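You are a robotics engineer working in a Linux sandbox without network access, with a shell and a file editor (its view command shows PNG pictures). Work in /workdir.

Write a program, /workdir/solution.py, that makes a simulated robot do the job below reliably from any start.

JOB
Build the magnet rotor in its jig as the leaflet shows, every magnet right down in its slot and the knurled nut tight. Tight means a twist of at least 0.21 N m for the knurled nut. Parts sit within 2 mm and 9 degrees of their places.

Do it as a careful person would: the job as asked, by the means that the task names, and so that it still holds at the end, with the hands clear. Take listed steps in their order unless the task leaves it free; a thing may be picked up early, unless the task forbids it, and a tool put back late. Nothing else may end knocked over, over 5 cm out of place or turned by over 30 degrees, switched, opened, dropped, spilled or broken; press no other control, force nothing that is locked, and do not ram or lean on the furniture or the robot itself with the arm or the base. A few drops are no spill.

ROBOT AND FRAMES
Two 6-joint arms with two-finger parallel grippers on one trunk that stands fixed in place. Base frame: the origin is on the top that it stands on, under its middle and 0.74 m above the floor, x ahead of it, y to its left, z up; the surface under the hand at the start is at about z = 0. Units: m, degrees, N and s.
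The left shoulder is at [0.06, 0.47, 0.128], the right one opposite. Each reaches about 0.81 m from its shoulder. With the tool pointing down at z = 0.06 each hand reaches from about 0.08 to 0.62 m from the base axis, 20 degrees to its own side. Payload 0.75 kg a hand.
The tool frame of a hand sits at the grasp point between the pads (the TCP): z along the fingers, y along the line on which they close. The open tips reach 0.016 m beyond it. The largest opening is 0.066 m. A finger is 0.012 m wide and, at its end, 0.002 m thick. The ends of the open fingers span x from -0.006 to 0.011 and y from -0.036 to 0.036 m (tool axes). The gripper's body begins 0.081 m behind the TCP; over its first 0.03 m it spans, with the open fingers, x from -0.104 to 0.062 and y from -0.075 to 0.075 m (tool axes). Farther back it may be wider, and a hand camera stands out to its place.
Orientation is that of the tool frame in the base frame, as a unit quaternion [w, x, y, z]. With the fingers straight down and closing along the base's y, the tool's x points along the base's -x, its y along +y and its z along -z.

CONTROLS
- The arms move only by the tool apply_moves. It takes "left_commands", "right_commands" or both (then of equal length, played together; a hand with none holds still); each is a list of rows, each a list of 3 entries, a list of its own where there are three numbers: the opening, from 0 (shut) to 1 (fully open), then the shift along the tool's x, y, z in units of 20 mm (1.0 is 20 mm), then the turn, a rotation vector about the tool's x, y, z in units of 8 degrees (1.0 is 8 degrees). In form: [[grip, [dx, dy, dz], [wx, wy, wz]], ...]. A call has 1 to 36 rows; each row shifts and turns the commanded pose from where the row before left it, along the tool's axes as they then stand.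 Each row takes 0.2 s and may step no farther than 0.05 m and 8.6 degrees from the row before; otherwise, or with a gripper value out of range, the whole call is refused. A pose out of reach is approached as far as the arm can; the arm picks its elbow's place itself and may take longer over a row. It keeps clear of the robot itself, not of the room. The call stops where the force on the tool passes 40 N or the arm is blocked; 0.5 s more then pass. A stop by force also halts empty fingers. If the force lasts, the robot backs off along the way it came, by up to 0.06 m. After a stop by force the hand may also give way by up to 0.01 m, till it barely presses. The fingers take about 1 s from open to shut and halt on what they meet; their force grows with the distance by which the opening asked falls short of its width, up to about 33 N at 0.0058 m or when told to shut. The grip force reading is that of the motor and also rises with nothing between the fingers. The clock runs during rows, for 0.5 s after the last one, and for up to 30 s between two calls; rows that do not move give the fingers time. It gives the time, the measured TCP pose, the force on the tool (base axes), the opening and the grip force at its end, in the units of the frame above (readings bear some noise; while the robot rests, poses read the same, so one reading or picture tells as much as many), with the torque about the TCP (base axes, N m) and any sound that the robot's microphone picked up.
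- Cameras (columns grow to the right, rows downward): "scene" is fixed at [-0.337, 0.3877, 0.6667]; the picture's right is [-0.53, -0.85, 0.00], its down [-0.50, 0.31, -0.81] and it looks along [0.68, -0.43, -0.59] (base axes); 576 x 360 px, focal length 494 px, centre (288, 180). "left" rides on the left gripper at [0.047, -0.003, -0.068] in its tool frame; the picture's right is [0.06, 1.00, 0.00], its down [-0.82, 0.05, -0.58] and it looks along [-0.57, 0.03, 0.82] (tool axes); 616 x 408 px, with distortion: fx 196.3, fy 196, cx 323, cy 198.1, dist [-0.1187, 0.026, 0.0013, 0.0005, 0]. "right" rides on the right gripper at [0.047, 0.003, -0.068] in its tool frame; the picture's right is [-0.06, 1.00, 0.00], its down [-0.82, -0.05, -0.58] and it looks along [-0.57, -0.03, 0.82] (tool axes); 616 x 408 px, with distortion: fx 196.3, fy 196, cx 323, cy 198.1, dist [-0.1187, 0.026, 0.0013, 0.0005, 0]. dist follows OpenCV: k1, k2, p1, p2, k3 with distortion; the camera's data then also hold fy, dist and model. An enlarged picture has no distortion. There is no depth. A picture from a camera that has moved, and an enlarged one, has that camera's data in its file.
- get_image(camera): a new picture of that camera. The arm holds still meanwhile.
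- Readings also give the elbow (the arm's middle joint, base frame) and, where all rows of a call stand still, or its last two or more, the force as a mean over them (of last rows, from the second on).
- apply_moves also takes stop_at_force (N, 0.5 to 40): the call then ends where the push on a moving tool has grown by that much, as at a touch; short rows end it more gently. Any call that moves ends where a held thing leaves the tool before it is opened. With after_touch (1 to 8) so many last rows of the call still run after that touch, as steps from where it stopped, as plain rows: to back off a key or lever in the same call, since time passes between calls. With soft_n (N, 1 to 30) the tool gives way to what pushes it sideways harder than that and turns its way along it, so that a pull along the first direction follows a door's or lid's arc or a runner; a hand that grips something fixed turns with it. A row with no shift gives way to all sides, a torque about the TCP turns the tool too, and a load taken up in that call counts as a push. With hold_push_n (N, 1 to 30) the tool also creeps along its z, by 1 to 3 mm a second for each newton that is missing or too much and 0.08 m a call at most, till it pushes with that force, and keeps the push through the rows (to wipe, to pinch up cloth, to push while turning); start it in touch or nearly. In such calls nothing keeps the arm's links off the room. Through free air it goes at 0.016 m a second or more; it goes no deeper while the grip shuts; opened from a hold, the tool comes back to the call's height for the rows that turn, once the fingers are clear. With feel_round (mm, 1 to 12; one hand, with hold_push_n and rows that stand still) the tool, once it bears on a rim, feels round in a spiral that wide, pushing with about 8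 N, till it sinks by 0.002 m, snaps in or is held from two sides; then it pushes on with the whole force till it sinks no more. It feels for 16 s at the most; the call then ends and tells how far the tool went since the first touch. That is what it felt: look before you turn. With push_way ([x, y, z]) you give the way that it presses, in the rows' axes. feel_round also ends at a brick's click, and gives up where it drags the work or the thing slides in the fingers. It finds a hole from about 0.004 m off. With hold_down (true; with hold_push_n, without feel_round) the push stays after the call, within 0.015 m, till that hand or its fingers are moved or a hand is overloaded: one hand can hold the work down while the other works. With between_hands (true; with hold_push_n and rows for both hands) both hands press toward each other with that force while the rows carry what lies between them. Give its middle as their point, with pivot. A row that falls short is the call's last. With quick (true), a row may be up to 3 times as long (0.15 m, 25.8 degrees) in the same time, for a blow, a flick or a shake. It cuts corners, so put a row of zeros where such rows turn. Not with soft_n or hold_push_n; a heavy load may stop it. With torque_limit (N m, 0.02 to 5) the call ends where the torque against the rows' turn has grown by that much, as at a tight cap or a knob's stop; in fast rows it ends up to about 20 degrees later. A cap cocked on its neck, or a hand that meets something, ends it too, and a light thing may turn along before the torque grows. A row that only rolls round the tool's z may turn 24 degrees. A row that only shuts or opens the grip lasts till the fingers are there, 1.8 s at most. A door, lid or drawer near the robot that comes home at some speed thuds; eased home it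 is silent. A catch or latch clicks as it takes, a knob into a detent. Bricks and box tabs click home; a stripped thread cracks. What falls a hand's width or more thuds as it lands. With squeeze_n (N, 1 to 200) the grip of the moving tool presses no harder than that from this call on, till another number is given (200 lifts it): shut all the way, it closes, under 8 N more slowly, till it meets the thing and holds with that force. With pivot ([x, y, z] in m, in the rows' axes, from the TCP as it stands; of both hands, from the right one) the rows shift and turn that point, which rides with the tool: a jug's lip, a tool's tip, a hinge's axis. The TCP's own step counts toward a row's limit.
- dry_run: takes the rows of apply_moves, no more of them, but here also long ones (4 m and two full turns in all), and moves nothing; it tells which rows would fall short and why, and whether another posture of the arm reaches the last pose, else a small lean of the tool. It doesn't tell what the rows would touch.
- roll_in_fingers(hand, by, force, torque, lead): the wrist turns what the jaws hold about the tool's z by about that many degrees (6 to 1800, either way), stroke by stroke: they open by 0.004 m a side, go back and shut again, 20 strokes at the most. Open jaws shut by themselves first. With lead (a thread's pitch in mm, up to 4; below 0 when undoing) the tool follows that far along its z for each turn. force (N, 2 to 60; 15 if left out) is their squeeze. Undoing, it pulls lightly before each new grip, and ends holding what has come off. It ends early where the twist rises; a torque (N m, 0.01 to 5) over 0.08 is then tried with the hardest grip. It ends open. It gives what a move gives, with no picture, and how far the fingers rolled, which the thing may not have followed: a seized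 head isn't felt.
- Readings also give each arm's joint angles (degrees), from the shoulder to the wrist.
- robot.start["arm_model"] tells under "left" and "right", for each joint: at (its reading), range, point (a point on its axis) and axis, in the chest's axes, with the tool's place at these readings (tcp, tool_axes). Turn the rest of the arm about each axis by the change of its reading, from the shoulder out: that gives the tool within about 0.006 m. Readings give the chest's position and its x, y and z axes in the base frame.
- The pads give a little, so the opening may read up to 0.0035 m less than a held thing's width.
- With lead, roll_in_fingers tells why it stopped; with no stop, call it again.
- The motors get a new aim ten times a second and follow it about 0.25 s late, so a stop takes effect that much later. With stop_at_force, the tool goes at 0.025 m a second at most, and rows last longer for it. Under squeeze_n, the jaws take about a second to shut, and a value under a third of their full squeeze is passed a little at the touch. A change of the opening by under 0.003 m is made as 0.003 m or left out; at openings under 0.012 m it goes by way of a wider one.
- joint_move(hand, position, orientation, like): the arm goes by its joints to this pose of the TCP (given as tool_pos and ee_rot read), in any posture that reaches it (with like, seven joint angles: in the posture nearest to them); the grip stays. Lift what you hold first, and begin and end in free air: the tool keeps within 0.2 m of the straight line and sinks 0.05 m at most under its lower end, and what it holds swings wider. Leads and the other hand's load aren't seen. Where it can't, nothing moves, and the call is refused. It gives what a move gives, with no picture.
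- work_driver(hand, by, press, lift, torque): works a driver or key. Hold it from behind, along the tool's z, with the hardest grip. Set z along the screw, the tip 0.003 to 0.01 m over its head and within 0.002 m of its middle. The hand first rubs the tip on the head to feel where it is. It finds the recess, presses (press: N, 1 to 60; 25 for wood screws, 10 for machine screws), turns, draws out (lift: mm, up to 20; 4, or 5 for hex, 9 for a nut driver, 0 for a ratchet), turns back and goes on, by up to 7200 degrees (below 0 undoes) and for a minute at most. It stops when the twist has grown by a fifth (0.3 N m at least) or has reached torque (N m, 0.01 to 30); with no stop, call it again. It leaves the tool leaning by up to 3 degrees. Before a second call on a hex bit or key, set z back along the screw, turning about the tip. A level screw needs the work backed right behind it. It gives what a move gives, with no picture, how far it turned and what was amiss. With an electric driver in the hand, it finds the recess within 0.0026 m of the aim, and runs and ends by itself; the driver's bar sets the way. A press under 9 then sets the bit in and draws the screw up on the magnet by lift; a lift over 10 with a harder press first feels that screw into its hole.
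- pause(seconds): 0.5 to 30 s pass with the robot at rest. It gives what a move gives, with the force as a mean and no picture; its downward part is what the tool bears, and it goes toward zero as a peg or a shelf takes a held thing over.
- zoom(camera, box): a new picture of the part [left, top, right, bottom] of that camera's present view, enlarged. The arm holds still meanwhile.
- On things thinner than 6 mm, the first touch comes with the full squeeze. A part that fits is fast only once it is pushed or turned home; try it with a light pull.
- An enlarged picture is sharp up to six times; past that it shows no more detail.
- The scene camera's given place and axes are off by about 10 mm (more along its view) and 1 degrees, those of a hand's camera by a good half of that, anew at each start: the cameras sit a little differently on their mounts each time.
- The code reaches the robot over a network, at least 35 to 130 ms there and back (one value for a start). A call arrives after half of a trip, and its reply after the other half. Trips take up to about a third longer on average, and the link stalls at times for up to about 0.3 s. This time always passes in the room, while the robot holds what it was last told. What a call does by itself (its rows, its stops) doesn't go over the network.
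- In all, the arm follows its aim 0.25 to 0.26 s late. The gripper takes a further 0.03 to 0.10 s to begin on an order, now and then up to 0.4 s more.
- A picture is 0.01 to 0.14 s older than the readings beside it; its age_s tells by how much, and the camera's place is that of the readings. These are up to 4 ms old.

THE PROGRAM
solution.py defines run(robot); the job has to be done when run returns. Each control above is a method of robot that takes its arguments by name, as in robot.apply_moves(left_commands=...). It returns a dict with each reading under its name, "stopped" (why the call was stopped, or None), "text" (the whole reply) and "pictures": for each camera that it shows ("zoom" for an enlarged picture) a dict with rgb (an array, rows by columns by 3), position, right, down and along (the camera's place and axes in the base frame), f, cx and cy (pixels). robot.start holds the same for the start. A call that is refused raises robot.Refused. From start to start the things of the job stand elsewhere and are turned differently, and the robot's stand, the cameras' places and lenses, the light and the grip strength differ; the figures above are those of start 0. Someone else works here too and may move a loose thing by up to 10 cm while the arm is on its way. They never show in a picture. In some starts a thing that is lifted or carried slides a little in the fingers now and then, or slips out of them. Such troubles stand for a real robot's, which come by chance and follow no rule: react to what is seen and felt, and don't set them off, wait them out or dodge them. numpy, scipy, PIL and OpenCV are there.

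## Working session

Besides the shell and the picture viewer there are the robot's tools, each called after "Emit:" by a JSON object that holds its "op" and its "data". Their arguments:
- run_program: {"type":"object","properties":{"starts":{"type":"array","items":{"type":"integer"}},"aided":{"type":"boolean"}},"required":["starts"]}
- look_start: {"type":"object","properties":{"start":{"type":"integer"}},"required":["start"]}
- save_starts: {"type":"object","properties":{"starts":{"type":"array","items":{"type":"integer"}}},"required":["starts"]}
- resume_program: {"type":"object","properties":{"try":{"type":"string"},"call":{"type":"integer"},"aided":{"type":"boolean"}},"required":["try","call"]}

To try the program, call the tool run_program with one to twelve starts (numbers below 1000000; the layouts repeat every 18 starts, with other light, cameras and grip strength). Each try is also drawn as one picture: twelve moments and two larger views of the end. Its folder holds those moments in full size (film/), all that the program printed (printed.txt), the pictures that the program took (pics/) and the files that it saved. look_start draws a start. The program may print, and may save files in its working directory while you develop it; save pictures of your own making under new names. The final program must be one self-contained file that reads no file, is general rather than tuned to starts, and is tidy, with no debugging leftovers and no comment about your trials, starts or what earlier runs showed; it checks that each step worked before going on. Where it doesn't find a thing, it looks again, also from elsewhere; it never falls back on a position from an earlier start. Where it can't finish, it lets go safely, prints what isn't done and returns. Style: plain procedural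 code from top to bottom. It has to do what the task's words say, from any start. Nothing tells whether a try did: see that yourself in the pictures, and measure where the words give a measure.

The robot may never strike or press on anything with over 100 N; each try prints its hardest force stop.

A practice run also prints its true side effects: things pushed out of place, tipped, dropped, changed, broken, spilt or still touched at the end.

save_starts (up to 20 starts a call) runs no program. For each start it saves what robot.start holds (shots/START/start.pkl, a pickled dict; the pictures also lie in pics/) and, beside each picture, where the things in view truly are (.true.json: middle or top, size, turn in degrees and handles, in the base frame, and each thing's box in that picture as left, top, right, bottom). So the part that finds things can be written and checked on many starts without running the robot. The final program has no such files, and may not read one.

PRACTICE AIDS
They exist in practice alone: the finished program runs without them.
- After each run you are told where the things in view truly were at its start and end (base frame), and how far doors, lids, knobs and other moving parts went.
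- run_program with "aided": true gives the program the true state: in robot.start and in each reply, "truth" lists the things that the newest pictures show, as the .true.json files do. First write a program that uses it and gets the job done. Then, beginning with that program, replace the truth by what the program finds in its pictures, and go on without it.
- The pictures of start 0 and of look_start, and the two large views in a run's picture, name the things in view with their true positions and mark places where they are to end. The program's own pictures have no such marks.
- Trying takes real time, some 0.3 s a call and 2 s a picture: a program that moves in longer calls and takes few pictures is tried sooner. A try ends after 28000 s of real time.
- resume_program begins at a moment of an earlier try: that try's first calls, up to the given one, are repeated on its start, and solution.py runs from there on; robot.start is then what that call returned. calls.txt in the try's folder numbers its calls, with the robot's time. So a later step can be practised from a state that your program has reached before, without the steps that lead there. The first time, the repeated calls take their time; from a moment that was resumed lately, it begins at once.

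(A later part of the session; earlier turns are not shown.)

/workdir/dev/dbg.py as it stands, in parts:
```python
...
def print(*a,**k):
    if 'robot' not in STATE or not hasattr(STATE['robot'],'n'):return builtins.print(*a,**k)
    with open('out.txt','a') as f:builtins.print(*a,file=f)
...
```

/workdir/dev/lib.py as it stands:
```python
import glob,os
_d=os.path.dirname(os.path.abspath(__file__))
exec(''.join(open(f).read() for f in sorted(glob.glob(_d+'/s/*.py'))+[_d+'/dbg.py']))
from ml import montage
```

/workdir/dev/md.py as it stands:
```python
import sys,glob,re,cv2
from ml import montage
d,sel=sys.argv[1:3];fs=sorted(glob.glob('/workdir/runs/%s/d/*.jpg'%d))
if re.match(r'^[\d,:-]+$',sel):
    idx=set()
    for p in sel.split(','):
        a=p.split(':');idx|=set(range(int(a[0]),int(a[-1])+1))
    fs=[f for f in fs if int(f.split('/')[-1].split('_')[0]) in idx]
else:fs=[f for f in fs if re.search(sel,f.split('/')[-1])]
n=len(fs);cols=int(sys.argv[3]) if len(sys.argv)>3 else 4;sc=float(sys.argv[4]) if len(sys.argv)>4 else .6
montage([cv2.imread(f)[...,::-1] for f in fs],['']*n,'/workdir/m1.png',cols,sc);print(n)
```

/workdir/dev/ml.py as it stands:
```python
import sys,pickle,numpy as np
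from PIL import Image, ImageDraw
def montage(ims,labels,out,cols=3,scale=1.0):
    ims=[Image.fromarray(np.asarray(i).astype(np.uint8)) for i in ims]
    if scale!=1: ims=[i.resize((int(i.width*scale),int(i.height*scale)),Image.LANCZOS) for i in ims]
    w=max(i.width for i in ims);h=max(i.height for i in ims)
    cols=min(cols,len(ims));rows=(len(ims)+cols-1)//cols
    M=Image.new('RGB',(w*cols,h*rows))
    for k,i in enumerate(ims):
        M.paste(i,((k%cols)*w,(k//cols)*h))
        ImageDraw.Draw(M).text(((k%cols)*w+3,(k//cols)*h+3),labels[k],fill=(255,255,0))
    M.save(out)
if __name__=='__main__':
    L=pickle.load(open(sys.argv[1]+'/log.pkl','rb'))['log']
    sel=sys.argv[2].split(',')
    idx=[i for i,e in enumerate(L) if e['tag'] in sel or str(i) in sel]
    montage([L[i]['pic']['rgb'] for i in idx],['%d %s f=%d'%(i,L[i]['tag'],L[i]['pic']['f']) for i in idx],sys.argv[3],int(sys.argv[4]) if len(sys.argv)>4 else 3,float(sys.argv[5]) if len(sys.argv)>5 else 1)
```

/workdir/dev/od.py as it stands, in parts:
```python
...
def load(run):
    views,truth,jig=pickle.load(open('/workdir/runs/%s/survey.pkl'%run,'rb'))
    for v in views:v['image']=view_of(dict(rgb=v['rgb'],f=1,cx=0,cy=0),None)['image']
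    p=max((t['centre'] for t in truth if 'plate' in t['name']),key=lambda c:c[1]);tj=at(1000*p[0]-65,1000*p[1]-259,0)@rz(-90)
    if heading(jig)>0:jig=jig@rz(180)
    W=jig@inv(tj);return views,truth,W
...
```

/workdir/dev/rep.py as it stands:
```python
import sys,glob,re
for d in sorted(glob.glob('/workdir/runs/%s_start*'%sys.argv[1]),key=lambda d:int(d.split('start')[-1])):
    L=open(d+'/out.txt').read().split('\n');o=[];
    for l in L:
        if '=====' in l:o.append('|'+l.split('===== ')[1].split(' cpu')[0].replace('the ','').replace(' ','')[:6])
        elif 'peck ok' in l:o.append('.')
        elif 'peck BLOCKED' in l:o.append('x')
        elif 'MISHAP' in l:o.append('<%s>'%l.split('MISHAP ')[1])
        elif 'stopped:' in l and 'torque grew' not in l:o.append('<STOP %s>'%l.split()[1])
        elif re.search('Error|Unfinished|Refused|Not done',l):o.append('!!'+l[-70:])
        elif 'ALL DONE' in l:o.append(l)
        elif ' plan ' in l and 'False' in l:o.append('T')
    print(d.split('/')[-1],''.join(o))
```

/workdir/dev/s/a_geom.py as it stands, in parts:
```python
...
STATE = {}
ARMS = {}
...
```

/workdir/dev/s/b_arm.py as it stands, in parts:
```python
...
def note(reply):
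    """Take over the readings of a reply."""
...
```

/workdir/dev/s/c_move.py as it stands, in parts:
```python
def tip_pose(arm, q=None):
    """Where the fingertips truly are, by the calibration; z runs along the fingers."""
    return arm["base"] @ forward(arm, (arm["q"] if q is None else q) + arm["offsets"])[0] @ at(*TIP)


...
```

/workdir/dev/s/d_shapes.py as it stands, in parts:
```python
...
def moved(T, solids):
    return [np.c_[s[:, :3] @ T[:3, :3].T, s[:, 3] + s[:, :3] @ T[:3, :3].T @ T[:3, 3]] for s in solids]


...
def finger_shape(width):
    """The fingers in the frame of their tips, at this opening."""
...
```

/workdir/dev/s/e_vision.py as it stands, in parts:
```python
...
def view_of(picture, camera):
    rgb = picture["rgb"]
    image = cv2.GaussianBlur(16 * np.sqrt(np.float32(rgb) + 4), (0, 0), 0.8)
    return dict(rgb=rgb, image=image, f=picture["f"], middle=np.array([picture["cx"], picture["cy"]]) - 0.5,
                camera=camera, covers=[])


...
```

View /workdir/start0/pics/000_scene.png

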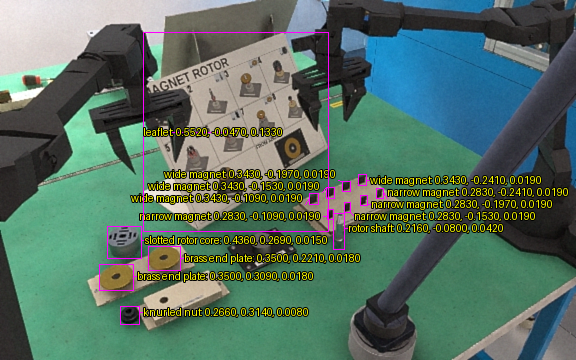

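```bash
cd /workdir/dev; python rep.py 037; ls ../runs/037_start1; cat ../runs/037_start1/out.txt | cut -c1-230 | head -90
```

```text
037_start0 |findin|shaft.|lowerp.|corexx.|widema..x..|narrowxx...xxxxx.|upperp.|nutTT<the nut isn't where it was>T.|tighte[888 1498s] ALL DONE
037_start1 |findin|shaft.|lowerp.|core.|widemaxxxxx.xx..<the wide magnet isn't where it was>T<STOP 491><the fingers didn't get round the wide magnet>!!    raise Unfinished("the " + shape["name"] + " lies out of reach")!!<run_path>.Unfinished: the wide magnet lies out of reach
037_start2 |findin|shaft.|lowerp.|core<the core isn't where it was><the core isn't where it was><the core isn't where it was><the core isn't where it was><the core isn't where it was><the core isn't where it was>!!    raise Unfinished("the " + shape["name"] + " isn't in its place")!!<run_path>.Unfinished: the core isn't in its place
037_start4 |findin|shaft.|lowerp.|core.|widemax....|narrow....|upperp.|nut.|tighte[673 1177s] ALL DONE
037_start6 |findin|shaftxx.!!    raise Unfinished("the " + shape["name"] + " lies out of reach")!!<run_path>.Unfinished: the shaft lies out of reach
calls.txt
ck_m14_0.pkl
ck_m14_180.pkl
ck_m14_90.pkl
ck_s0.pkl
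ck_s1.pkl
ck_s2.pkl
ck_s3.pkl
d
film
film.png
log.pkl
out.txt
pics
printed.txt
solution.py
views1.pkl
[0 0s] ===== finding the jig cpu 0
[33 64s] calibrated 11 1.00 0.48
[62 123s] calibrated 11 1.00 0.34
CHECKPOINT s0 call 99 t 182.4
[99 182s] ===== the shaft cpu 17
[99 182s] candidates shaft 0.48(299,40,42 t0) 0.18(192,83,42 t0) 0.18(384,-25,42 t0) 0.17(373,-49,42 t0) 0.16(233,-152,42 t0)
[103 200s] confirm shaft [298.97  41.56  41.99] tilt 0 shares 0.85 0.84
[103 200s] plan shaft left True cost 1.4 w 10.7 [ 10.76 -23.43  48.59 299.80  42.52  42.27] [-19.41 -19.72 -87.55 230.80  50.66  50.28]
[114 216s] shut [  0.30  -0.16   0.46] w 9.7
[119 227s] in hand shaft 0.87 [ -0.18  -0.56   0.15  -0.26   0.03  -0.84]
     aim 0.1,-0.3 18:-0.2,-0.4,-1.8 12:-0.4,-0.3,1.1 7:-0.5,-0.2,1.0 2:-0.3,-0.3,1.2 -2:-0.2,-0.1,1.3
[127 238s] peck ok
[134 250s] on jig shaft score 0.39 share 0.81 colour 1.00 [  0.19  -0.19   1.57   0.22   0.21  -0.86]
CHECKPOINT s1 call 134 t 250.5
[134 250s] ===== the lower plate cpu 26
[134 250s] candidates plate 0.43(293,222,18 t0) 0.42(292,312,18 t0) 0.42(292,312,18 t0) 0.35(292,311,18 t0) 0.25(292,216,2 t0)
[138 258s] confirm plate [293.96 222.92  17.99] tilt 0 shares 0.85 0.62
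[138 258s] plan plate left True cost 11.4 w 58.0 [ -0.00  -0.00 -90.00 293.96 222.92  14.99] [ -0.00  -0.00 -89.09 230.78  51.93  34.50]
[149 277s] shut [ -0.26   0.11   0.42] w 57.1
[154 285s] in hand plate 0.83 [ -0.35  -0.80  -0.01  -0.56   0.03   0.72]
     aim 0.2,0.5 aim 0.3,0.7 aim 1.1,1.4 54:0.2,-0.7,1.1 49:-0.0,-0.8,0.9 44:0.3,-0.4,0.3 38:0.4,-0.6,0.2 32:-0.2,-0.7,0.5 27:0.4,-0.7,0.9 22:0.3,-0.9,1.5 16:-0.4,-0.2,1.2 10:0.1,-0.5,0.5 5:0.1,-0.6,0.4 0:0.0,-0.4,0.3
[174 312s] peck ok
[181 325s] on jig plate score 0.59 share 0.68 colour 0.92 [  0.64  -0.29   0.00  -0.15   0.14  -1.00]
CHECKPOINT s2 call 181 t 325.2
[181 325s] ===== the core cpu 29
[181 325s] candidates core 0.44(281,424,15 t0) 0.24(293,225,15 t0) 0.23(293,226,15 t0) 0.19(291,310,15 t0) 0.18(293,222,15 t0)
[185 343s] confirm core [281.79 425.76  14.42] tilt 0 shares 0.95 0.94
[185 343s] plan core left True cost 0.9 w 58.0 [-24.75   8.46 140.37 282.60 425.13  18.60] [ 20.75  12.20 -117.68 231.28  52.83  58.68]
[196 360s] shut [  0.71   0.23   0.69] w 57.8
[201 375s] in hand core 0.98 [  0.11  -0.07  -0.02   0.09  -0.02  -0.11]
     aim -0.3,-0.6 aim -0.3,-0.5 aim -0.9,0.1 50:-0.6,-0.1,0.4 45:-0.3,0.0,0.3 40:-0.2,-0.6,1.3 34:-0.4,-0.3,0.7 28:0.1,-0.5,1.0 23:-0.2,-0.1,1.4 18:-0.2,-0.0,0.6 12:-0.3,-0.6,1.2 6:-0.2,-0.4,1.3 -1:-0.1,-0.8,1.4
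[220 401s] peck ok
[227 415s] on jig core score 0.62 share 0.90 colour 1.00 [  0.13   0.08   0.32   0.03   0.11  -0.54]
CHECKPOINT s3 call 227 t 415.0
[227 415s] ===== the wide magnets cpu 38
[227 415s] candidates tray 0.26(263,-217,20 t0) 0.12(239,39,20 t0) 0.11(239,82,20 t0) 0.08(203,-172,20 t0) 0.05(203,-217,20 t0)
[232 448s] confirm tray [263.79 -216.90  19.79] tilt 0 shares 0.80 0.77
[233 455s] plan wide magnet right True cost 11.6 w 18.9 [  0.20 -25.00   0.91 293.99 -150.41  25.07] [ 19.80 -19.49  89.33 230.98  39.20  60.78]
[244 471s] shut [  0.65  -0.24   0.35] w 17.8
     core 0.98 0.4,0.3,-0.2,-0.1 core 0.91 0.2,-0.5,-0.1,-0.3
[250 479s] in hand wide magnet 0.82 [ -0.50  -6.56  -0.10   1.59  -0.04   0.30]
     aim -0.1,0.0 28:0.0,-0.6,0.4 22:0.2,0.6,2.3 17:0.3,1.5,5.7
[256 489s] peck BLOCKED
     core 0.92 0.1,0.5,-0.1,-0.1 core 0.92 -0.1,-0.4,-0.2,-0.5
[261 493s] in hand wide magnet 0.88 [ -0.01  -0.53   0.04  -0.09  -0.05   0.02]
     aim -0.9,0.4 aim 0.1,0.3 28:-0.3,-0.5,0.4 22:0.0,0.4,1.7 17:0.1,1.5,4.9
[269 504s] peck BLOCKED
     core 0.92 -0.3,0.4,-0.2,-0.2 core 0.92 -0.4,-0.5,-0.3,-0.5
[274 508s] in hand wide magnet 0.94 [ -0.16  -1.67   0.24  -0.18  -0.01   0.30]
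     aim -0.6,0.3 aim -0.1,0.2 28:-0.3,0.6,-0.1 22:-0.5,1.0,2.1 17:-0.0,1.5,5.3
[282 520s] peck BLOCKED
     core 0.87 1.5,0.5,-0.2,-0.0 core 0.92 1.3,-0.2,-0.6,-0.5
[287 524s] in hand wide magnet 0.92 [ -0.49  -0.66  -0.15   0.06   0.03  -0.30]
     aim -0.4,-0.9 aim 0.7,0.6 aim -0.2,0.1 28:-0.3,0.1,0.9 22:-0.1,1.3,1.8 17:-0.1,1.5,5.3
[297 538s] peck BLOCKED
     core 0.88 -1.1,0.5,-0.3,-0.0 core 0.90 -1.3,-0.3,-0.6,-0.6
[302 542s] in hand wide magnet 1.00 [  0.93   4.59  -0.22  -1.51   0.05  -0.60]
     aim -0.2,-0.3 28:0.3,1.1,2.1 22:1.2,3.0,7.3
[307 550s] peck BLOCKED
     core 0.93 -1.1,0.5,-0.1,-0.1 core 0.90 -1.3,-0.5,-0.6,-0.6
[312 554s] in hand wide magnet 0.99 [ -0.17   1.26  -0.06   0.10   0.05  -0.07]
     aim -1.4,-0.3 aim -1.2,-0.1 aim -0.6,0.8 28:-0.7,0.1,1.6 22:-0.2,0.6,0.2 15:-0.3,0.4,0.0
[324 570s] peck ok
     core 0.96 -1.1,-0.2,-0.5,-0.7 left face 98 0.50 0.08 0.14 0.07 0.11 0.08 0.10 0.07 core 0.97 -0.8,0.4,-0.0,-0.0 right face 99 0.44 0.02 nan 0.02 0.03 0.04 0.07 0.03
[329 575s] slot 0.46 0 0
CHECKPOINT m14_0 call 329 t 574.6
[329 575s] plan wide magnet right True cost 11.6 w 18.9 [  0.20 -25.00   0.91 294.70 -194.40  25.07] [  0.20 -25.00   0.89 246.05  52.17  60.78]
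[340 591s] shut [ -0.83   0.63   1.42] w 17.8
     core 0.93 -0.9,-0.1,-0.6,0.2 core 0.90 -1.1,-0.5,-0.7,-0.5
[346 598s] in hand wide magnet 0.99 [  0.47   0.12   0.51  -0.65  -0.01   0.47]
     aim 0.3,-1.1 aim 1.0,-0.7 aim -0.6,0.2 28:-1.2,0.4,1.6 22:0.3,1.5,6.5
[357 613s] peck BLOCKED
     core 0.91 0.2,-0.2,-0.4,-0.3 core 0.91 0.0,-0.7,-0.4,-0.4
[362 617s] in hand wide magnet 1.00 [  0.65   0.60  -0.29  -0.05  -0.07  -0.13]
     aim -1.6,1.7 aim -2.2,-0.1 aim 0.7,-0.8 28:-0.1,1.4,1.5 22:-0.0,1.4,7.0
[373 633s] peck BLOCKED
     core 0.96 0.6,-0.0,-0.2,-0.1 core 0.91 0.5,-0.6,-0.4,-0.4
[378 636s] in hand wide magnet 0.99 [ -0.11   0.17   0.01   0.00   0.01  -0.03]
     aim -0.2,0.0 28:0.3,-0.0,0.7 22:-0.8,0.1,0.8 15:-0.7,0.1,1.4
[384 645s] peck ok
     core 0.97 1.7,-0.2,-0.4,-0.7 left face 99 0.46 0.45 0.12 0.06 0.09 0.06 0.06 0.05 core 0.91 1.9,-0.1,-0.6,0.2 right face 93 0.50 nan 0.05 0.05 0.05 0.07 0.04 0.04
[389 650s] slot 0.45 0 0
CHECKPOINT m14_90 call 389 t 649.6
[389 650s] plan wide magnet right True cost 11.6 w 18.9 [  0.20 -25.00   0.91 295.41 -238.40  25.07] [ 19.80 -19.49  89.33 230.54  67.20  60.78]
[400 666s] shut [ -0.94   0.59   0.59] w 17.8
     core 0.98 1.9,0.3,-0.2,-0.1 core 0.94 1.7,-0.4,-0.4,-0.5
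[406 674s] in hand wide magnet 0.98 [  0.09  -0.13  -0.36   0.14  -0.04  -0.46]
     aim -0.4,1.1 aim -0.3,-1.0 aim 0.1,-0.4 28:-0.0,-0.2,-0.6 22:-0.2,-0.3,0.3 17:0.0,-0.1,-0.4 15:0.0,-0.1,-0.2
[417 689s] peck ok
     core 0.96 1.8,-0.3,-0.4,-0.8 left face 85 0.47 0.46 0.47 0.06 0.12 0.06 0.07 0.05 core 0.98 2.1,0.6,0.1,-0.4 right face 104 0.43 0.43 0.50 0.02 0.04 0.03 0.03 0.03
```

```bash
cd /workdir/dev; cat ../runs/037_start6/out.txt | cut -c1-230 | sed -n 4,40p; python md.py 037_start6 "held|onjig" 3 0.6; ls ../runs/037_start6/d | sed -n 40,60p
```

```text
CHECKPOINT s0 call 99 t 180.6
[99 181s] ===== the shaft cpu 19
[99 181s] candidates shaft 0.40(362,20,42 t0) 0.27(218,152,42 t0) 0.20(258,263,42 t0) 0.19(256,48,42 t0) 0.19(542,180,42 t0)
[103 195s] confirm shaft [362.68  21.24  41.99] tilt 0 shares 0.76 0.71
[103 195s] plan shaft left True cost 0.1 w 10.7 [ -7.10   1.10 162.19 362.93  21.16  42.00] [  3.92   3.93 -89.68 289.99  52.74  50.01]
[115 218s] shut [ -0.46   0.21  -0.26] w 9.8
[120 228s] in hand shaft 0.74 [  0.94   3.32  -2.72  -4.79   0.08   6.41]
     aim -0.0,1.0 aim -0.8,0.3 aim -0.2,0.8 18:-0.5,1.0,-1.5 12:-0.6,1.1,-2.1 7:-0.1,0.1,3.0 2:-0.2,-1.5,7.8
[133 245s] peck BLOCKED
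[135 248s] in hand shaft 0.67 [  0.04  -5.41   7.54   3.10   0.64   0.54]
     aim -0.3,0.4 aim 0.3,-1.4 aim -0.4,0.1 18:-0.2,-0.3,0.1 12:0.1,-0.1,-1.4 7:-0.2,-0.0,1.9 2:0.3,-2.4,6.9
[146 262s] peck BLOCKED
[148 265s] in hand shaft 0.46 [  0.04  -7.27  -2.41   2.52  -0.40   4.65]
     aim -0.6,0.3 aim 1.3,-1.2 aim -0.0,-0.3 18:-0.3,-0.1,0.8 12:0.4,0.0,-0.4 7:-0.1,0.3,-0.0 2:0.1,0.1,2.7 -2:-0.1,-0.8,5.4
[160 280s] peck ok
[167 292s] on jig shaft score 0.03 share 0.15 colour 0.00 [ -2.19  -1.38 162.29   1.99  -0.14  57.06]
[171 298s] confirm shaft [345.85  12.63   8.81] tilt 96 shares 0.24 0.23
[210 370s] candidates shaft 0.26(253,106,42 t0) 0.22(258,65,9 t95) 0.19(307,-76,42 t0) 0.19(507,-231,42 t0) 0.18(241,160,9 t95)
[214 399s] confirm shaft [257.76  85.40   2.63] tilt 83 shares 0.41 0.31
[218 407s] confirm shaft [257.22  65.28   5.67] tilt 95 shares 0.46 0.44
[223 423s] confirm shaft [323.64 -86.90   7.96] tilt 99 shares 0.26 0.19
[227 434s] confirm shaft [507.62 -236.12  42.00] tilt 0 shares 0.25 0.20
[232 451s] confirm shaft [241.89 169.70   4.63] tilt 98 shares 0.47 0.44
[236 460s] confirm shaft [271.05 455.19  42.00] tilt 0 shares 0.17 0.15
[241 471s] confirm shaft [351.70 -205.78  15.64] tilt 90 shares 0.38 0.24
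[276 524s] candidates shaft 0.28(215,154,42 t0) 0.25(248,426,42 t0) 0.21(257,43,9 t95) 0.20(258,66,9 t95) 0.20(233,464,42 t0)
[280 550s] confirm shaft [239.70 161.79   6.37] tilt 99 shares 0.35 0.27
[284 560s] confirm shaft [231.38 449.10  22.04] tilt 109 shares 0.25 0.19
[288 573s] confirm shaft [257.05  45.29   8.58] tilt 86 shares 0.45 0.40
[292 580s] confirm shaft [259.53  63.17   0.40] tilt 83 shares 0.44 0.34
[296 590s] confirm shaft [242.78 463.73  10.73] tilt 104 shares 0.21 0.16
[300 598s] confirm shaft [259.58 448.58   5.98] tilt 84 shares 0.21 0.18
[305 610s] confirm shaft [324.21 232.57   9.76] tilt 89 shares 0.41 0.36
[341 664s] candidates shaft 0.27(230,464,42 t0) 0.26(218,152,42 t0) 0.21(258,43,9 t95) 0.20(258,263,42 t0) 0.19(258,67,9 t95)
[345 690s] confirm shaft [230.66 475.38  42.00] tilt 0 shares 0.27 0.19
[349 697s] confirm shaft [241.96 153.45  13.16] tilt 92 shares 0.54 0.37
[353 705s] confirm shaft [259.19  40.84   1.33] tilt 105 shares 0.42 0.31
5
040_c97_survey.jpg
041_c99_survey.jpg
042_c103_shaft.jpg
043_c103_shaft.jpg
044_c108_shaft.jpg
045_c110_shaft.jpg
046_c120_shaft_held.jpg
047_c135_shaft_held.jpg
048_c148_shaft_held.jpg
049_c167_shaft_onjig.jpg
050_c167_shaft_onjig.jpg
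051_c171_shaft.jpg
052_c171_shaft.jpg
053_c175_survey.jpg
054_c177_survey.jpg
055_c180_survey.jpg
056_c182_survey.jpg
057_c184_survey.jpg
058_c186_survey.jpg
059_c190_survey.jpg
060_c192_survey.jpg
```

View /workdir/m1.png

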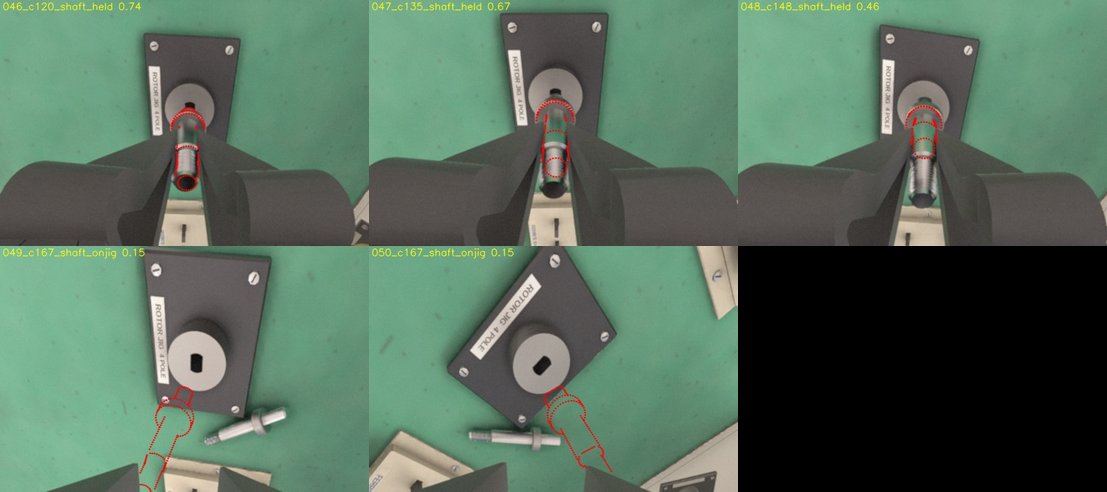

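```bash
cd /workdir/dev; python - <<'E'
import cv2,numpy as np,glob
d='/workdir/runs/037_start6/'
ims=[]
for n in (120,135,148):
    f=glob.glob(d+'pics/%03d_*zoom*.png'%n);print(f)
    im=cv2.imread(f[0]);print(im.shape)
    h,w=im.shape[:2];c=im[60:380,w//2-110:w//2+110]
    ims.append(cv2.resize((255*(c/255)**.7).astype(np.uint8),None,fx=2,fy=2,interpolation=cv2.INTER_CUBIC))
cv2.imwrite('/workdir/m1.png',np.hstack(ims))
E
grep -v "^$" ../runs/037_start6/printed.txt | head; python - <<'E'
import json
print(json.load(open('/workdir/shots/0/pics/000_scene.true.json')) if 1 else '')
E
```

```text
[]
    raise Unfinished("the " + shape["name"] + " lies out of reach")
<run_path>.Unfinished: the shaft lies out of reach
{'time_s': 0.0, 'things': [{'name': 'rotor shaft', 'centre': [0.216, -0.08, 0.042], 'size': [0.022, 0.022, 0.084], 'yaw': -101.0, 'tilt': 0, 'foot_top_z': [0.0, 0.084], 'box': [333, 213, 344, 249]}, {'name': 'brass end plate', 'centre': [0.35, 0.309, 0.018], 'size': [0.058, 0.058, 0.004], 'yaw': -90.0, 'tilt': 0, 'foot_top_z': [0.016, 0.02], 'box': [99, 264, 133, 290]}, {'name': 'brass end plate', 'centre': [0.35, 0.221, 0.018], 'size': [0.058, 0.058, 0.004], 'yaw': -90.0, 'tilt': 0, 'foot_top_z': [0.016, 0.02], 'box': [148, 246, 180, 270]}, {'name': 'slotted rotor core', 'centre': [0.436, 0.269, 0.015], 'size': [0.058, 0.058, 0.03], 'yaw': -115.0, 'tilt': 0, 'foot_top_z': [0.0, 0.03], 'box': [107, 226, 141, 258]}, {'name': 'wide magnet', 'centre': [0.343, -0.109, 0.019], 'size': [0.019, 0.005, 0.03], 'yaw': -90.0, 'tilt': 0, 'foot_top_z': [0.004, 0.034], 'box': [309, 193, 318, 204]}, {'name': 'wide magnet', 'centre': [0.343, -0.153, 0.019], 'size': [0.019, 0.005, 0.03], 'yaw': -90.0, 'tilt': 0, 'foot_top_z': [0.004, 0.034], 'box': [326, 187, 334, 198]}, {'name':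 'wide magnet', 'centre': [0.343, -0.197, 0.019], 'size': [0.019, 0.005, 0.03], 'yaw': -90.0, 'tilt': 0, 'foot_top_z': [0.004, 0.034], 'box': [342, 181, 350, 191]}, {'name': 'wide magnet', 'centre': [0.343, -0.241, 0.019], 'size': [0.019, 0.005, 0.03], 'yaw': -90.0, 'tilt': 0, 'foot_top_z': [0.004, 0.034], 'box': [358, 174, 366, 185]}, {'name': 'narrow magnet', 'centre': [0.283, -0.109, 0.019], 'size': [0.013, 0.005, 0.03], 'yaw': -90.0, 'tilt': 0, 'foot_top_z': [0.004, 0.034], 'box': [327, 209, 333, 219]}, {'name': 'narrow magnet', 'centre': [0.283, -0.153, 0.019], 'size': [0.013, 0.005, 0.03], 'yaw': -90.0, 'tilt': 0, 'foot_top_z': [0.004, 0.034], 'box': [344, 202, 350, 212]}, {'name': 'narrow magnet', 'centre': [0.283, -0.197, 0.019], 'size': [0.013, 0.005, 0.03], 'yaw': -90.0, 'tilt': 0, 'foot_top_z': [0.004, 0.034], 'box': [360, 195, 367, 205]}, {'name': 'narrow magnet', 'centre': [0.283, -0.241, 0.019], 'size': [0.013, 0.005, 0.03], 'yaw': -90.0, 'tilt': 0, 'foot_top_z': [0.004, 0.034], 'box': [376, 188, 383, 198]}, {'name': 'knurled nut', 'centre': [0.266, 0.314, 0.008], 'size': [0.03, 0.03, 0.016], 'yaw': 48.0, 'tilt': 180, 'foot_top_z': [0.0, 0.016], 'box': [120, 306, 139, 324]}, {'name': 'leaflet', 'centre': [0.552, -0.047, 0.133], 'size': [0.42, 0.193, 0.265], 'yaw': -74.0, 'tilt': 0, 'foot_top_z': [0.0, 0.265], 'box': [143, 32, 328, 231]}]}Traceback (most recent call last):
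  File "<stdin>", line 6, in <module>
IndexError: list index out of range
```

View /workdir/m1.png

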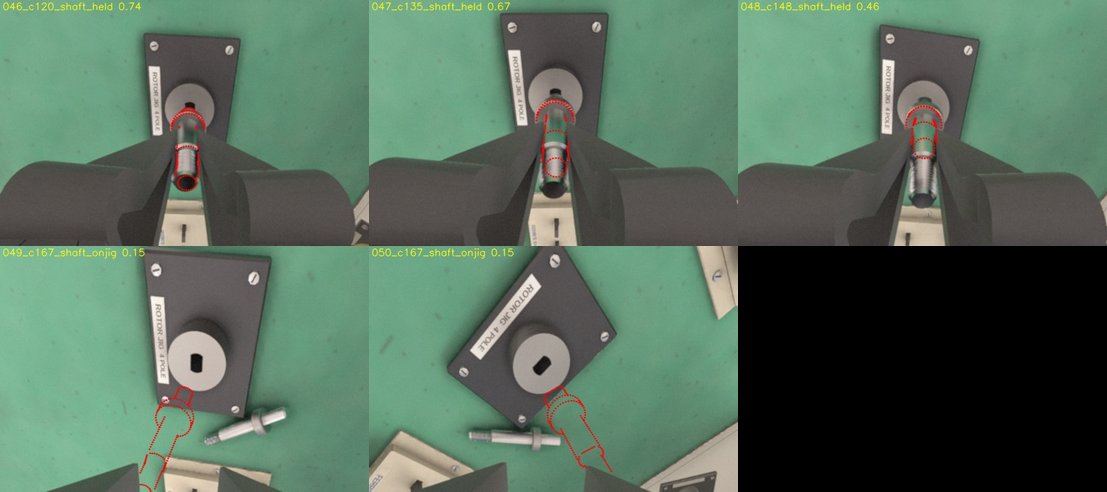

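```bash
cd /workdir/dev; ls ../runs/037_start6/pics | sed -n 1,4p; cat t8.py | head -30; python - <<'E'
import cv2,numpy as np,glob
d='/workdir/runs/037_start6/'
fs=sorted(glob.glob(d+'d/*held.jpg'))
ims=[]
for f in fs:
    im=cv2.imread(f);print(im.shape)
    h,w=im.shape[:2];c=im[60:380,w//2-110:w//2+110]
    ims.append(cv2.resize(c,None,fx=2,fy=2,interpolation=cv2.INTER_CUBIC))
cv2.imwrite('/workdir/m1.png',np.hstack(ims))
E
```

```text
000_left.json
000_left.png
000_right.json
000_right.png
from lib import *
import json
run='/workdir/runs/032_start3/'
st,arms,n=pickle.load(open(run+'ck_s5.pkl','rb'));STATE.update(st);ARMS.update(arms)
Z=[int(l.split()[0]) for l in open(run+'calls.txt') if 'zoom' in l];P=sorted(glob.glob(run+'pics/*_zoom.json'));MAP=dict(zip(Z[::-1],P[::-1]))
def getview(c,arm):
    f=MAP[c][:-5];p=json.load(open(f+'.json'));p['rgb']=cv2.imread(f+'.png')[...,::-1].copy()
    T=picture_pose(p)@inv(arm['read_mount']);q=inverse(arm,T,np.array(Q0[arm['hand']]))
    v=view_of(p,tip_pose(arm,q)@arm['mount']);v['q']=q;v['p']=p;return v
R,L=ARMS['right'],ARMS['left'];Q0={h:a['q'] for h,a in ARMS.items()}
if __name__=='__main__':
  for c in (309,328,344,358,374,393,409,426,440,450,466,480,496,512,528,540,556,574,590,604,620):
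    v=getview(c,R);v['covers']=STATE['built'][:4]
    T=snap(v,CORE,[STATE['core']@rz(y) for y in(-4,-2,0,2)],5,True)[0]
    T,s=fit([v],CORE,T,[5,5,5,10,10,10],reaches=(7,5,3,2,2,2))
    d=inv(at(*STATE['core'][:3,3]+[0,0,30]))@T@at(z=30)@rz(-heading(STATE['core']))
    print(c,'%.2f'%s,six(d),np.degrees(v['q']),v['p']['age_s'],v['p']['f'])
(411, 616, 3)
(411, 616, 3)
(411, 616, 3)
```

View /workdir/m1.png

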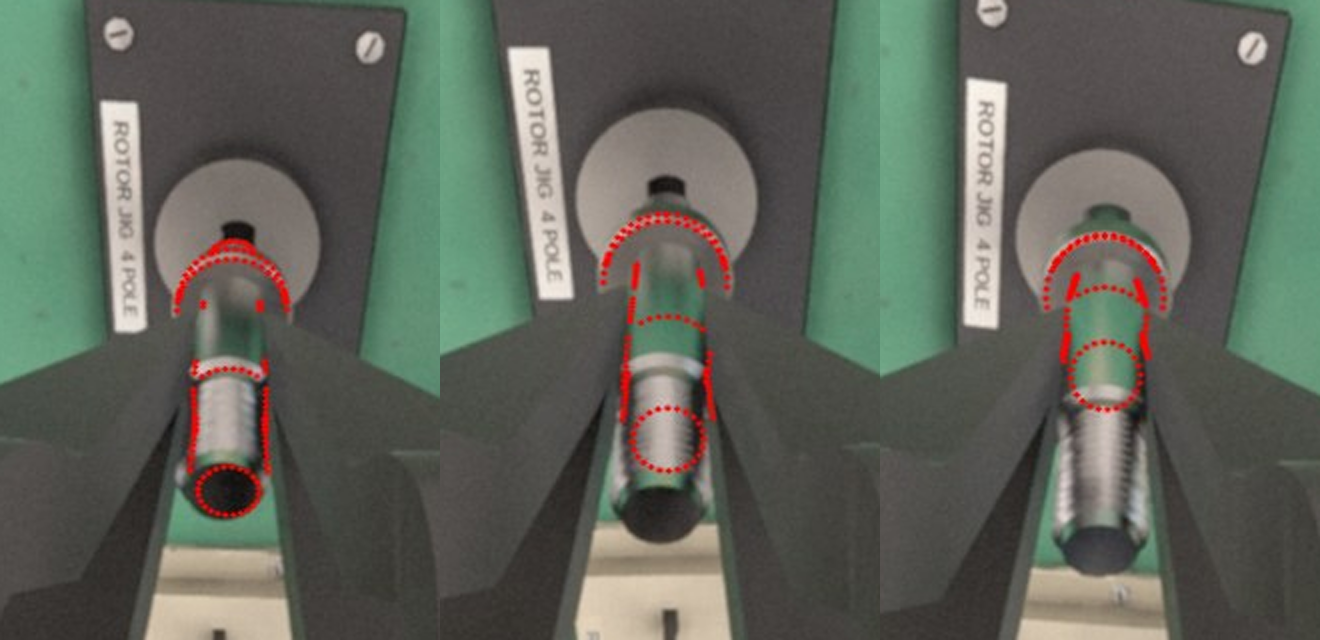

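```bash
cd /workdir/dev; python - <<'E'
import cv2,numpy as np,glob
d='/workdir/runs/037_start1/'
fs=sorted(glob.glob(d+'d/*magnet_held.jpg'))
rows=[[],[]]
for i in (0,3,4,5):
  for k in (0,1):
    im=cv2.imread(fs[2*i+k]);r=(im[...,2]>200)&(im[...,1]<80);ys,xs=np.nonzero(r);cx,cy=int(xs.mean()),int(ys.mean())
    c=cv2.getRectSubPix(im,(130,150),(cx,cy))
    rows[k].append(cv2.resize(c,None,fx=2.6,fy=2.6,interpolation=cv2.INTER_CUBIC))
cv2.imwrite('/workdir/m1.png',np.vstack([np.hstack(r) for r in rows]))
E
```

```text
(no output)
```

View /workdir/m1.png

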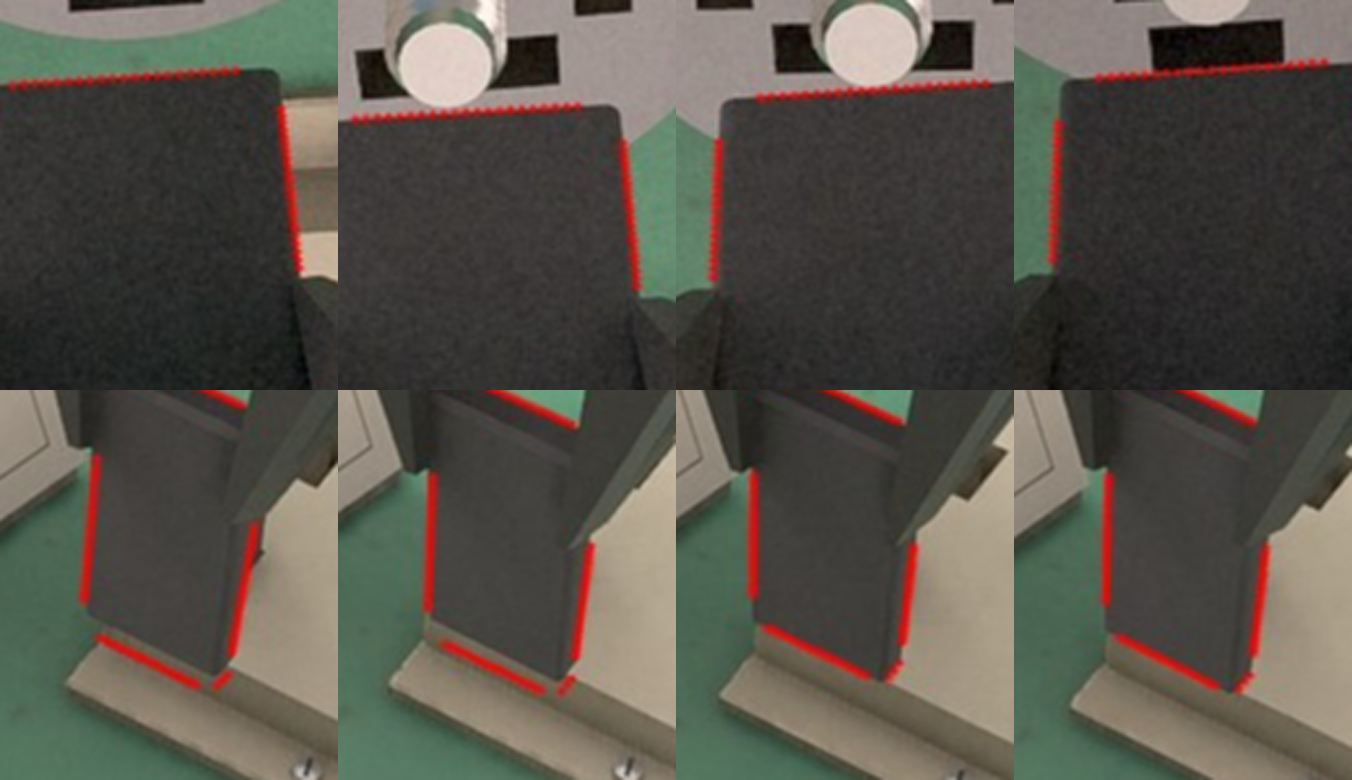

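```bash
cd /workdir/dev; cat ../runs/037_start2/out.txt | cut -c1-200 | sed -n '/the core cpu/,$p' | head -40; ls ../runs/037_start2/; python md.py 037_start2 "survey" 6 0.36
```

```text
[180 300s] ===== the core cpu 29
[180 300s] candidates core 0.52(404,368,15 t0) 0.21(302,271,15 t0) 0.19(300,360,15 t0) 0.14(204,332,15 t0) 0.13(468,-64,15 t0)
[184 312s] confirm core [406.79 367.15  11.99] tilt 0 shares 0.96 0.95
[184 312s] plan core left True cost 0.2 w 58.0 [ 14.16   2.15 -162.16 407.29 367.30  16.04] [ -5.24   9.07  59.84 235.82  98.97  58.55]
MISHAP the core isn't where it was
[197 342s] on jig core score 0.15 share 0.18 colour 0.46 [ -1.05  -1.87 163.69  -0.33  -0.46  -0.52]
[201 349s] confirm core [435.36 391.40  28.24] tilt 95 shares 0.16 0.13
[239 409s] candidates core 0.39(185,-58,29 t90) 0.36(250,310,29 t90) 0.30(433,222,29 t90) 0.30(45,-380,29 t90) 0.29(505,-161,29 t90)
[244 440s] confirm core [197.46 -70.31  30.86] tilt 105 shares 0.19 0.15
[249 454s] confirm core [262.80 336.94  33.59] tilt 92 shares 0.22 0.15
[253 462s] confirm core [437.04 226.36  30.31] tilt 83 shares 0.85 0.83
[253 462s] plan core left True cost 12.2 w 58.0 [-26.94 -52.65 -81.93 437.07 230.97  27.65] [-35.18  35.18  84.92 236.08  97.30  59.38]
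MISHAP the core isn't where it was
[265 488s] on jig core score 0.14 share 0.21 colour 0.50 [  0.41   1.31  59.62  -0.69  -0.69  -1.77]
[269 498s] confirm core [440.69 220.73  32.59] tilt 91 shares 0.14 0.13
[305 555s] candidates core 0.36(213,-82,29 t90) 0.35(201,229,29 t90) 0.34(201,215,29 t90) 0.33(213,-104,29 t90) 0.33(213,-71,29 t90)
[310 591s] confirm core [237.35 -78.60  29.34] tilt 98 shares 0.11 0.09
[315 606s] confirm core [215.43 254.20  26.59] tilt 86 shares 0.87 0.83
[319 612s] confirm core [215.28 214.49  30.74] tilt 89 shares 0.27 0.27
[324 626s] confirm core [227.34 -94.71  34.00] tilt 104 shares 0.27 0.25
[328 634s] confirm core [226.31 -80.34   4.35] tilt 0 shares 0.18 0.16
[332 640s] confirm core [211.08 -120.22  36.26] tilt 82 shares 0.90 0.17
[337 651s] confirm core [270.66 280.18  27.09] tilt 83 shares 0.78 0.28
[337 651s] plan core left True cost 30.9 w 58.0 [-50.30  10.87 -168.74 275.96 280.54  25.43] [-70.22   9.24 150.59 238.30  98.83  59.57]
MISHAP the core isn't where it was
[349 675s] on jig core score 0.14 share 0.18 colour 0.42 [  1.05  -0.41 166.11  -0.56  -0.15   1.64]
[353 686s] confirm core [296.05 265.96  11.12] tilt 0 shares 0.16 0.15
[390 744s] candidates core 0.29(215,302,29 t90) 0.26(279,333,29 t90) 0.26(349,365,29 t90) 0.24(299,-106,29 t90) 0.22(296,390,29 t90)
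[394 768s] confirm core [217.87 308.52  28.99] tilt 82 shares 0.83 0.21
[398 776s] confirm core [301.55 357.55   3.28] tilt 0 shares 0.35 0.09
[402 785s] confirm core [349.69 343.64  27.07] tilt 94 shares 0.82 0.11
[407 796s] confirm core [280.05 -116.70  24.55] tilt 101 shares 0.45 0.21
[412 812s] confirm core [281.88 355.78  37.51] tilt 89 shares 0.66 0.27
[416 821s] confirm core [277.71 271.82  29.59] tilt 81 shares 0.85 0.25
[416 821s] plan core left True cost 14.6 w 58.0 [  7.03 -54.28  -2.19 273.24 272.08  26.72] [ 46.70  26.96 -112.74 237.14 101.26  59.38]
MISHAP the core isn't where it was
[427 843s] on jig core score 0.13 share 0.20 colour 0.46 [  0.35   4.48 172.99  -0.63  -0.81   0.95]
[431 849s] confirm core [274.02 275.90  34.49] tilt 75 shares 0.86 0.83
[431 849s] plan core left True cost 15.7 w 58.0 [ 15.24 -54.74  -3.30 269.70 276.49  31.03] [ 51.78  29.89 -111.03 237.23 101.41  59.57]
MISHAP the core isn't where it was
calls.txt
ck_s0.pkl
ck_s1.pkl
ck_s2.pkl
d
film
film.png
log.pkl
out.txt
pics
printed.txt
solution.py
views1.pkl
82
```

View /workdir/m1.png

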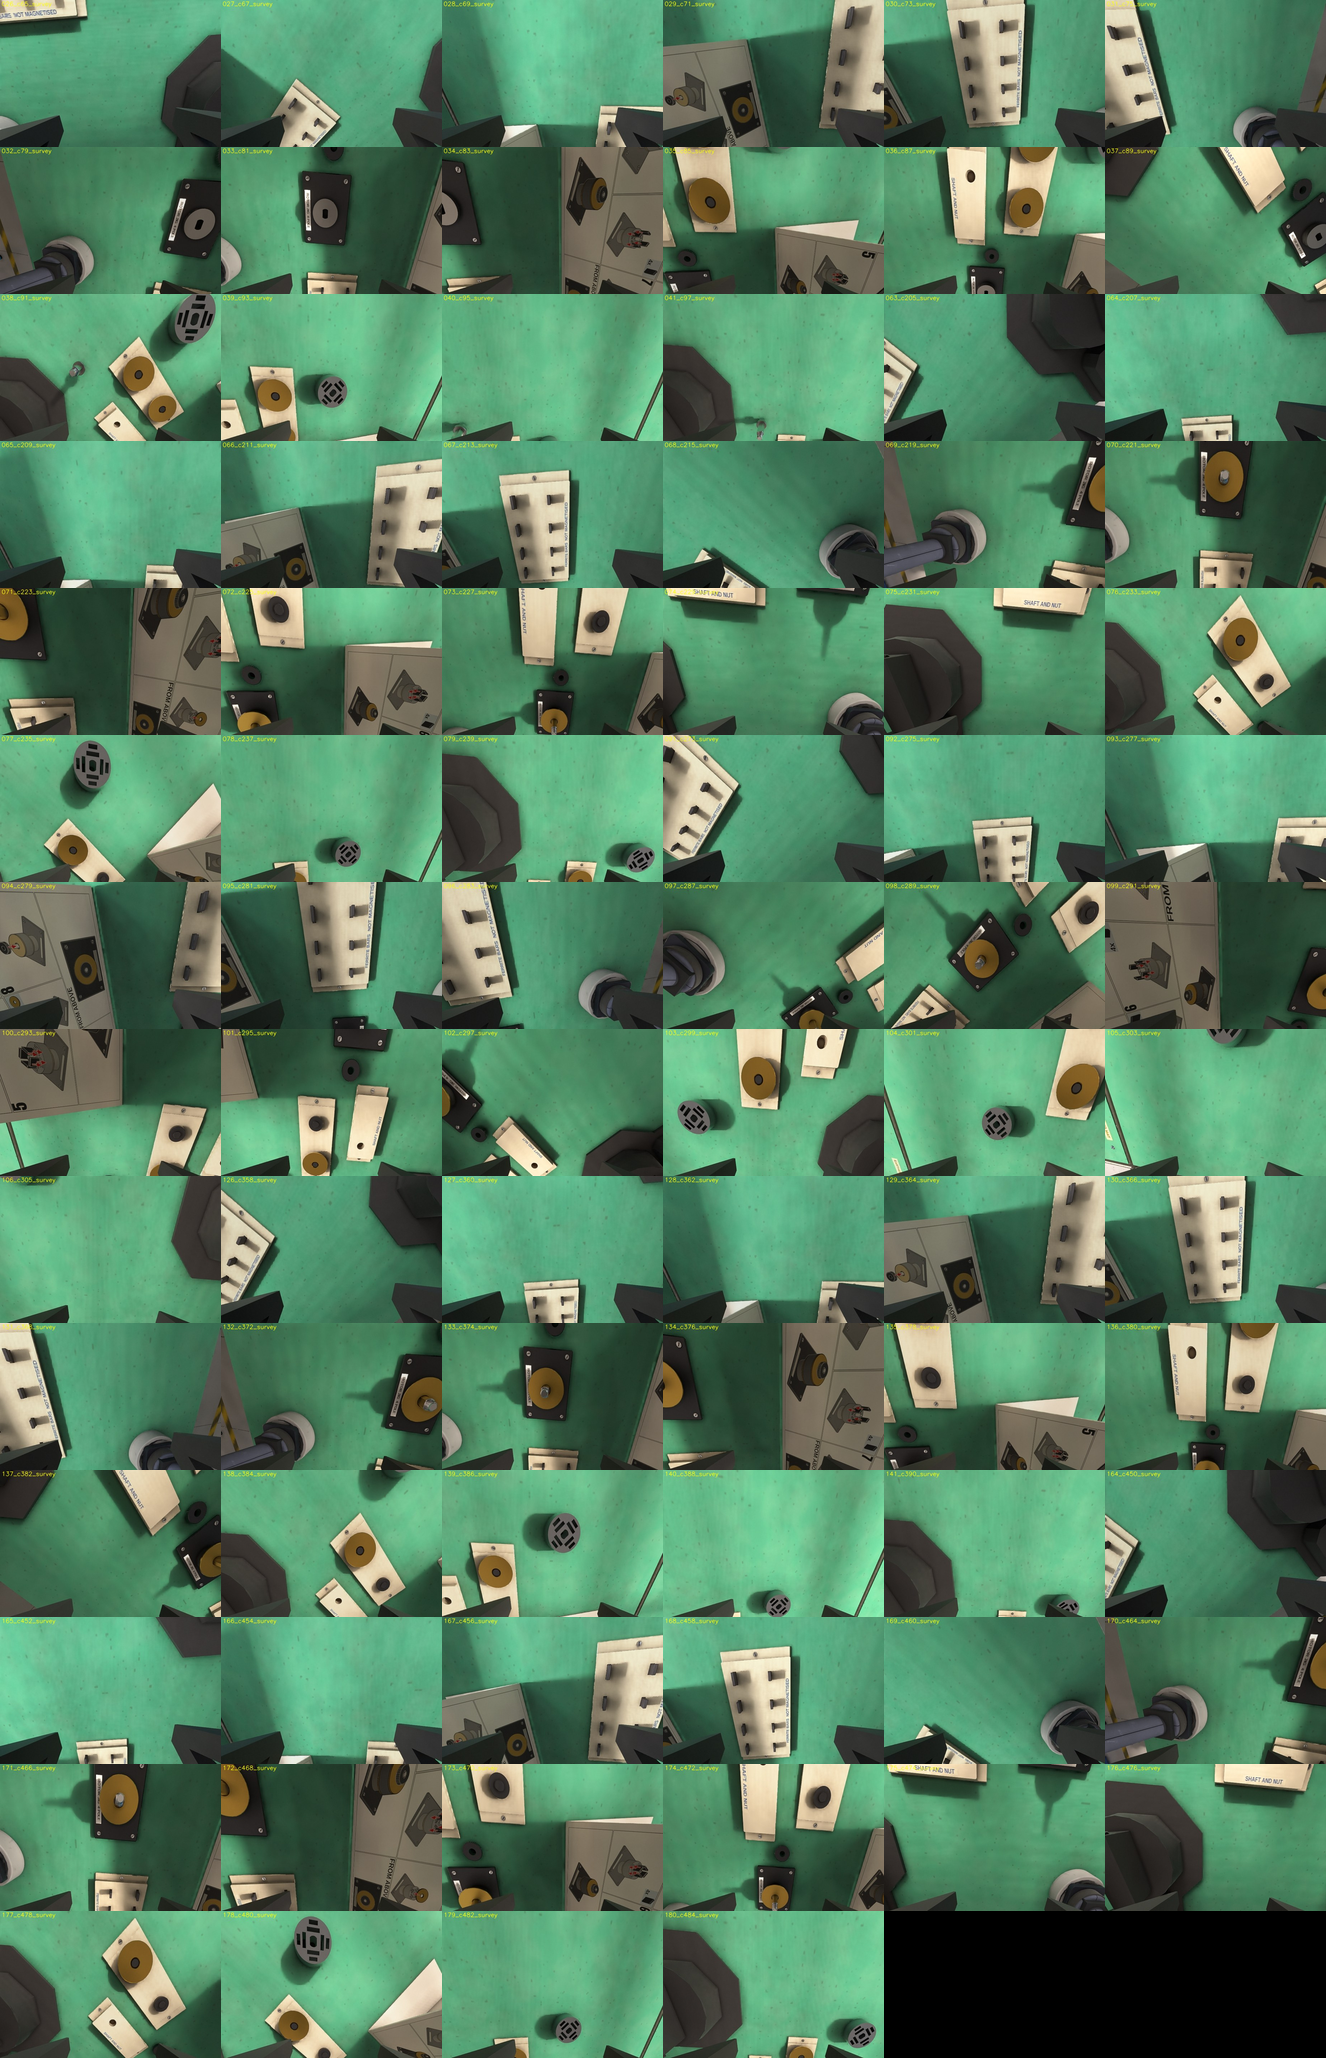

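```bash
cd /workdir/dev; ls ../runs/037_start2/pics | wc -l; ls ../runs/037_start2/pics | tail -4; grep -c zoom ../runs/037_start2/calls.txt; head -5 ../runs/037_start2/calls.txt | cut -c1-150
cat > rp.py <<'E'
from lib import *
import json
class Run:
    def __init__(s,name,ck='s0'):
        s.d=d='/workdir/runs/%s/'%name;st,arms,n=pickle.load(open(d+'ck_%s.pkl'%ck,'rb'));STATE.clear();STATE.update(st);ARMS.update(arms)
        s.log={e[0]:e for e in pickle.load(open(d+'log.pkl','rb'))}
        Z=[n for n,e in s.log.items() if e[1]=='zoom'];P=sorted(glob.glob(d+'pics/*_zoom.png'),key=lambda f:int(f.split('/')[-1].split('_')[0]))
        s.pic=dict(zip(Z[::-1],P[::-1]));s.nz=(len(Z),len(P))
    def view(s,c):
        n,k,kw,r=s.log[c];note(r);arm=ARMS[kw['camera']];p=dict(r['pictures']['zoom'],rgb=cv2.imread(s.pic[c])[...,::-1].copy())
        v=view_of(p,tip_pose(arm)@arm['mount']);v.update(q=arm['q'],covers=moved(tip_pose(arm),finger_shape(arm['width'])['wedges']),call=c,hand=arm['hand']);return v
    def calls(s,pat):
        return [int(f.split('/')[-1].split('_')[1][1:]) for f in sorted(glob.glob(s.d+'d/*%s*.jpg'%pat))]
E
python - <<'E'
from rp import *
r=Run('037_start2');print(r.nz,min(r.pic),max(r.pic));print(r.calls('survey'))
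r=Run('037_start6');print(r.nz,min(r.pic),max(r.pic));print(r.calls('survey'))
E
```

```text
402
557_zoom.json
557_zoom.png
559_zoom.json
559_zoom.png
198
1 2.7 s joint_move
2 4.4 s joint_move
3 8.2 s apply_moves
4 8.2 s zoom
5 8.5 s zoom
(198, 198) 4 508
[65, 67, 69, 71, 73, 75, 79, 81, 83, 85, 87, 89, 91, 93, 95, 97, 205, 207, 209, 211, 213, 215, 219, 221, 223, 225, 227, 229, 231, 233, 235, 237, 239, 273, 275, 277, 279, 281, 283, 287, 289, 291, 293, 295, 297, 299, 301, 303, 305, 358, 360, 362, 364, 366, 368, 372, 374, 376, 378, 380, 382, 384, 386, 388, 390, 450, 452, 454, 456, 458, 460, 464, 466, 468, 470, 472, 474, 476, 478, 480, 482, 484]
(173, 173) 4 416
[67, 69, 71, 73, 75, 77, 81, 83, 85, 87, 89, 91, 93, 95, 97, 99, 175, 177, 180, 182, 184, 186, 190, 192, 194, 196, 198, 200, 202, 204, 206, 208, 210, 244, 246, 248, 250, 252, 254, 258, 260, 262, 264, 266, 268, 270, 272, 274, 276, 309, 311, 313, 315, 317, 319, 323, 325, 327, 329, 331, 333, 335, 337, 339, 341, 377, 379, 382, 384, 386, 388, 392, 394, 396, 398, 400, 402, 404, 406, 408, 410, 412]
```

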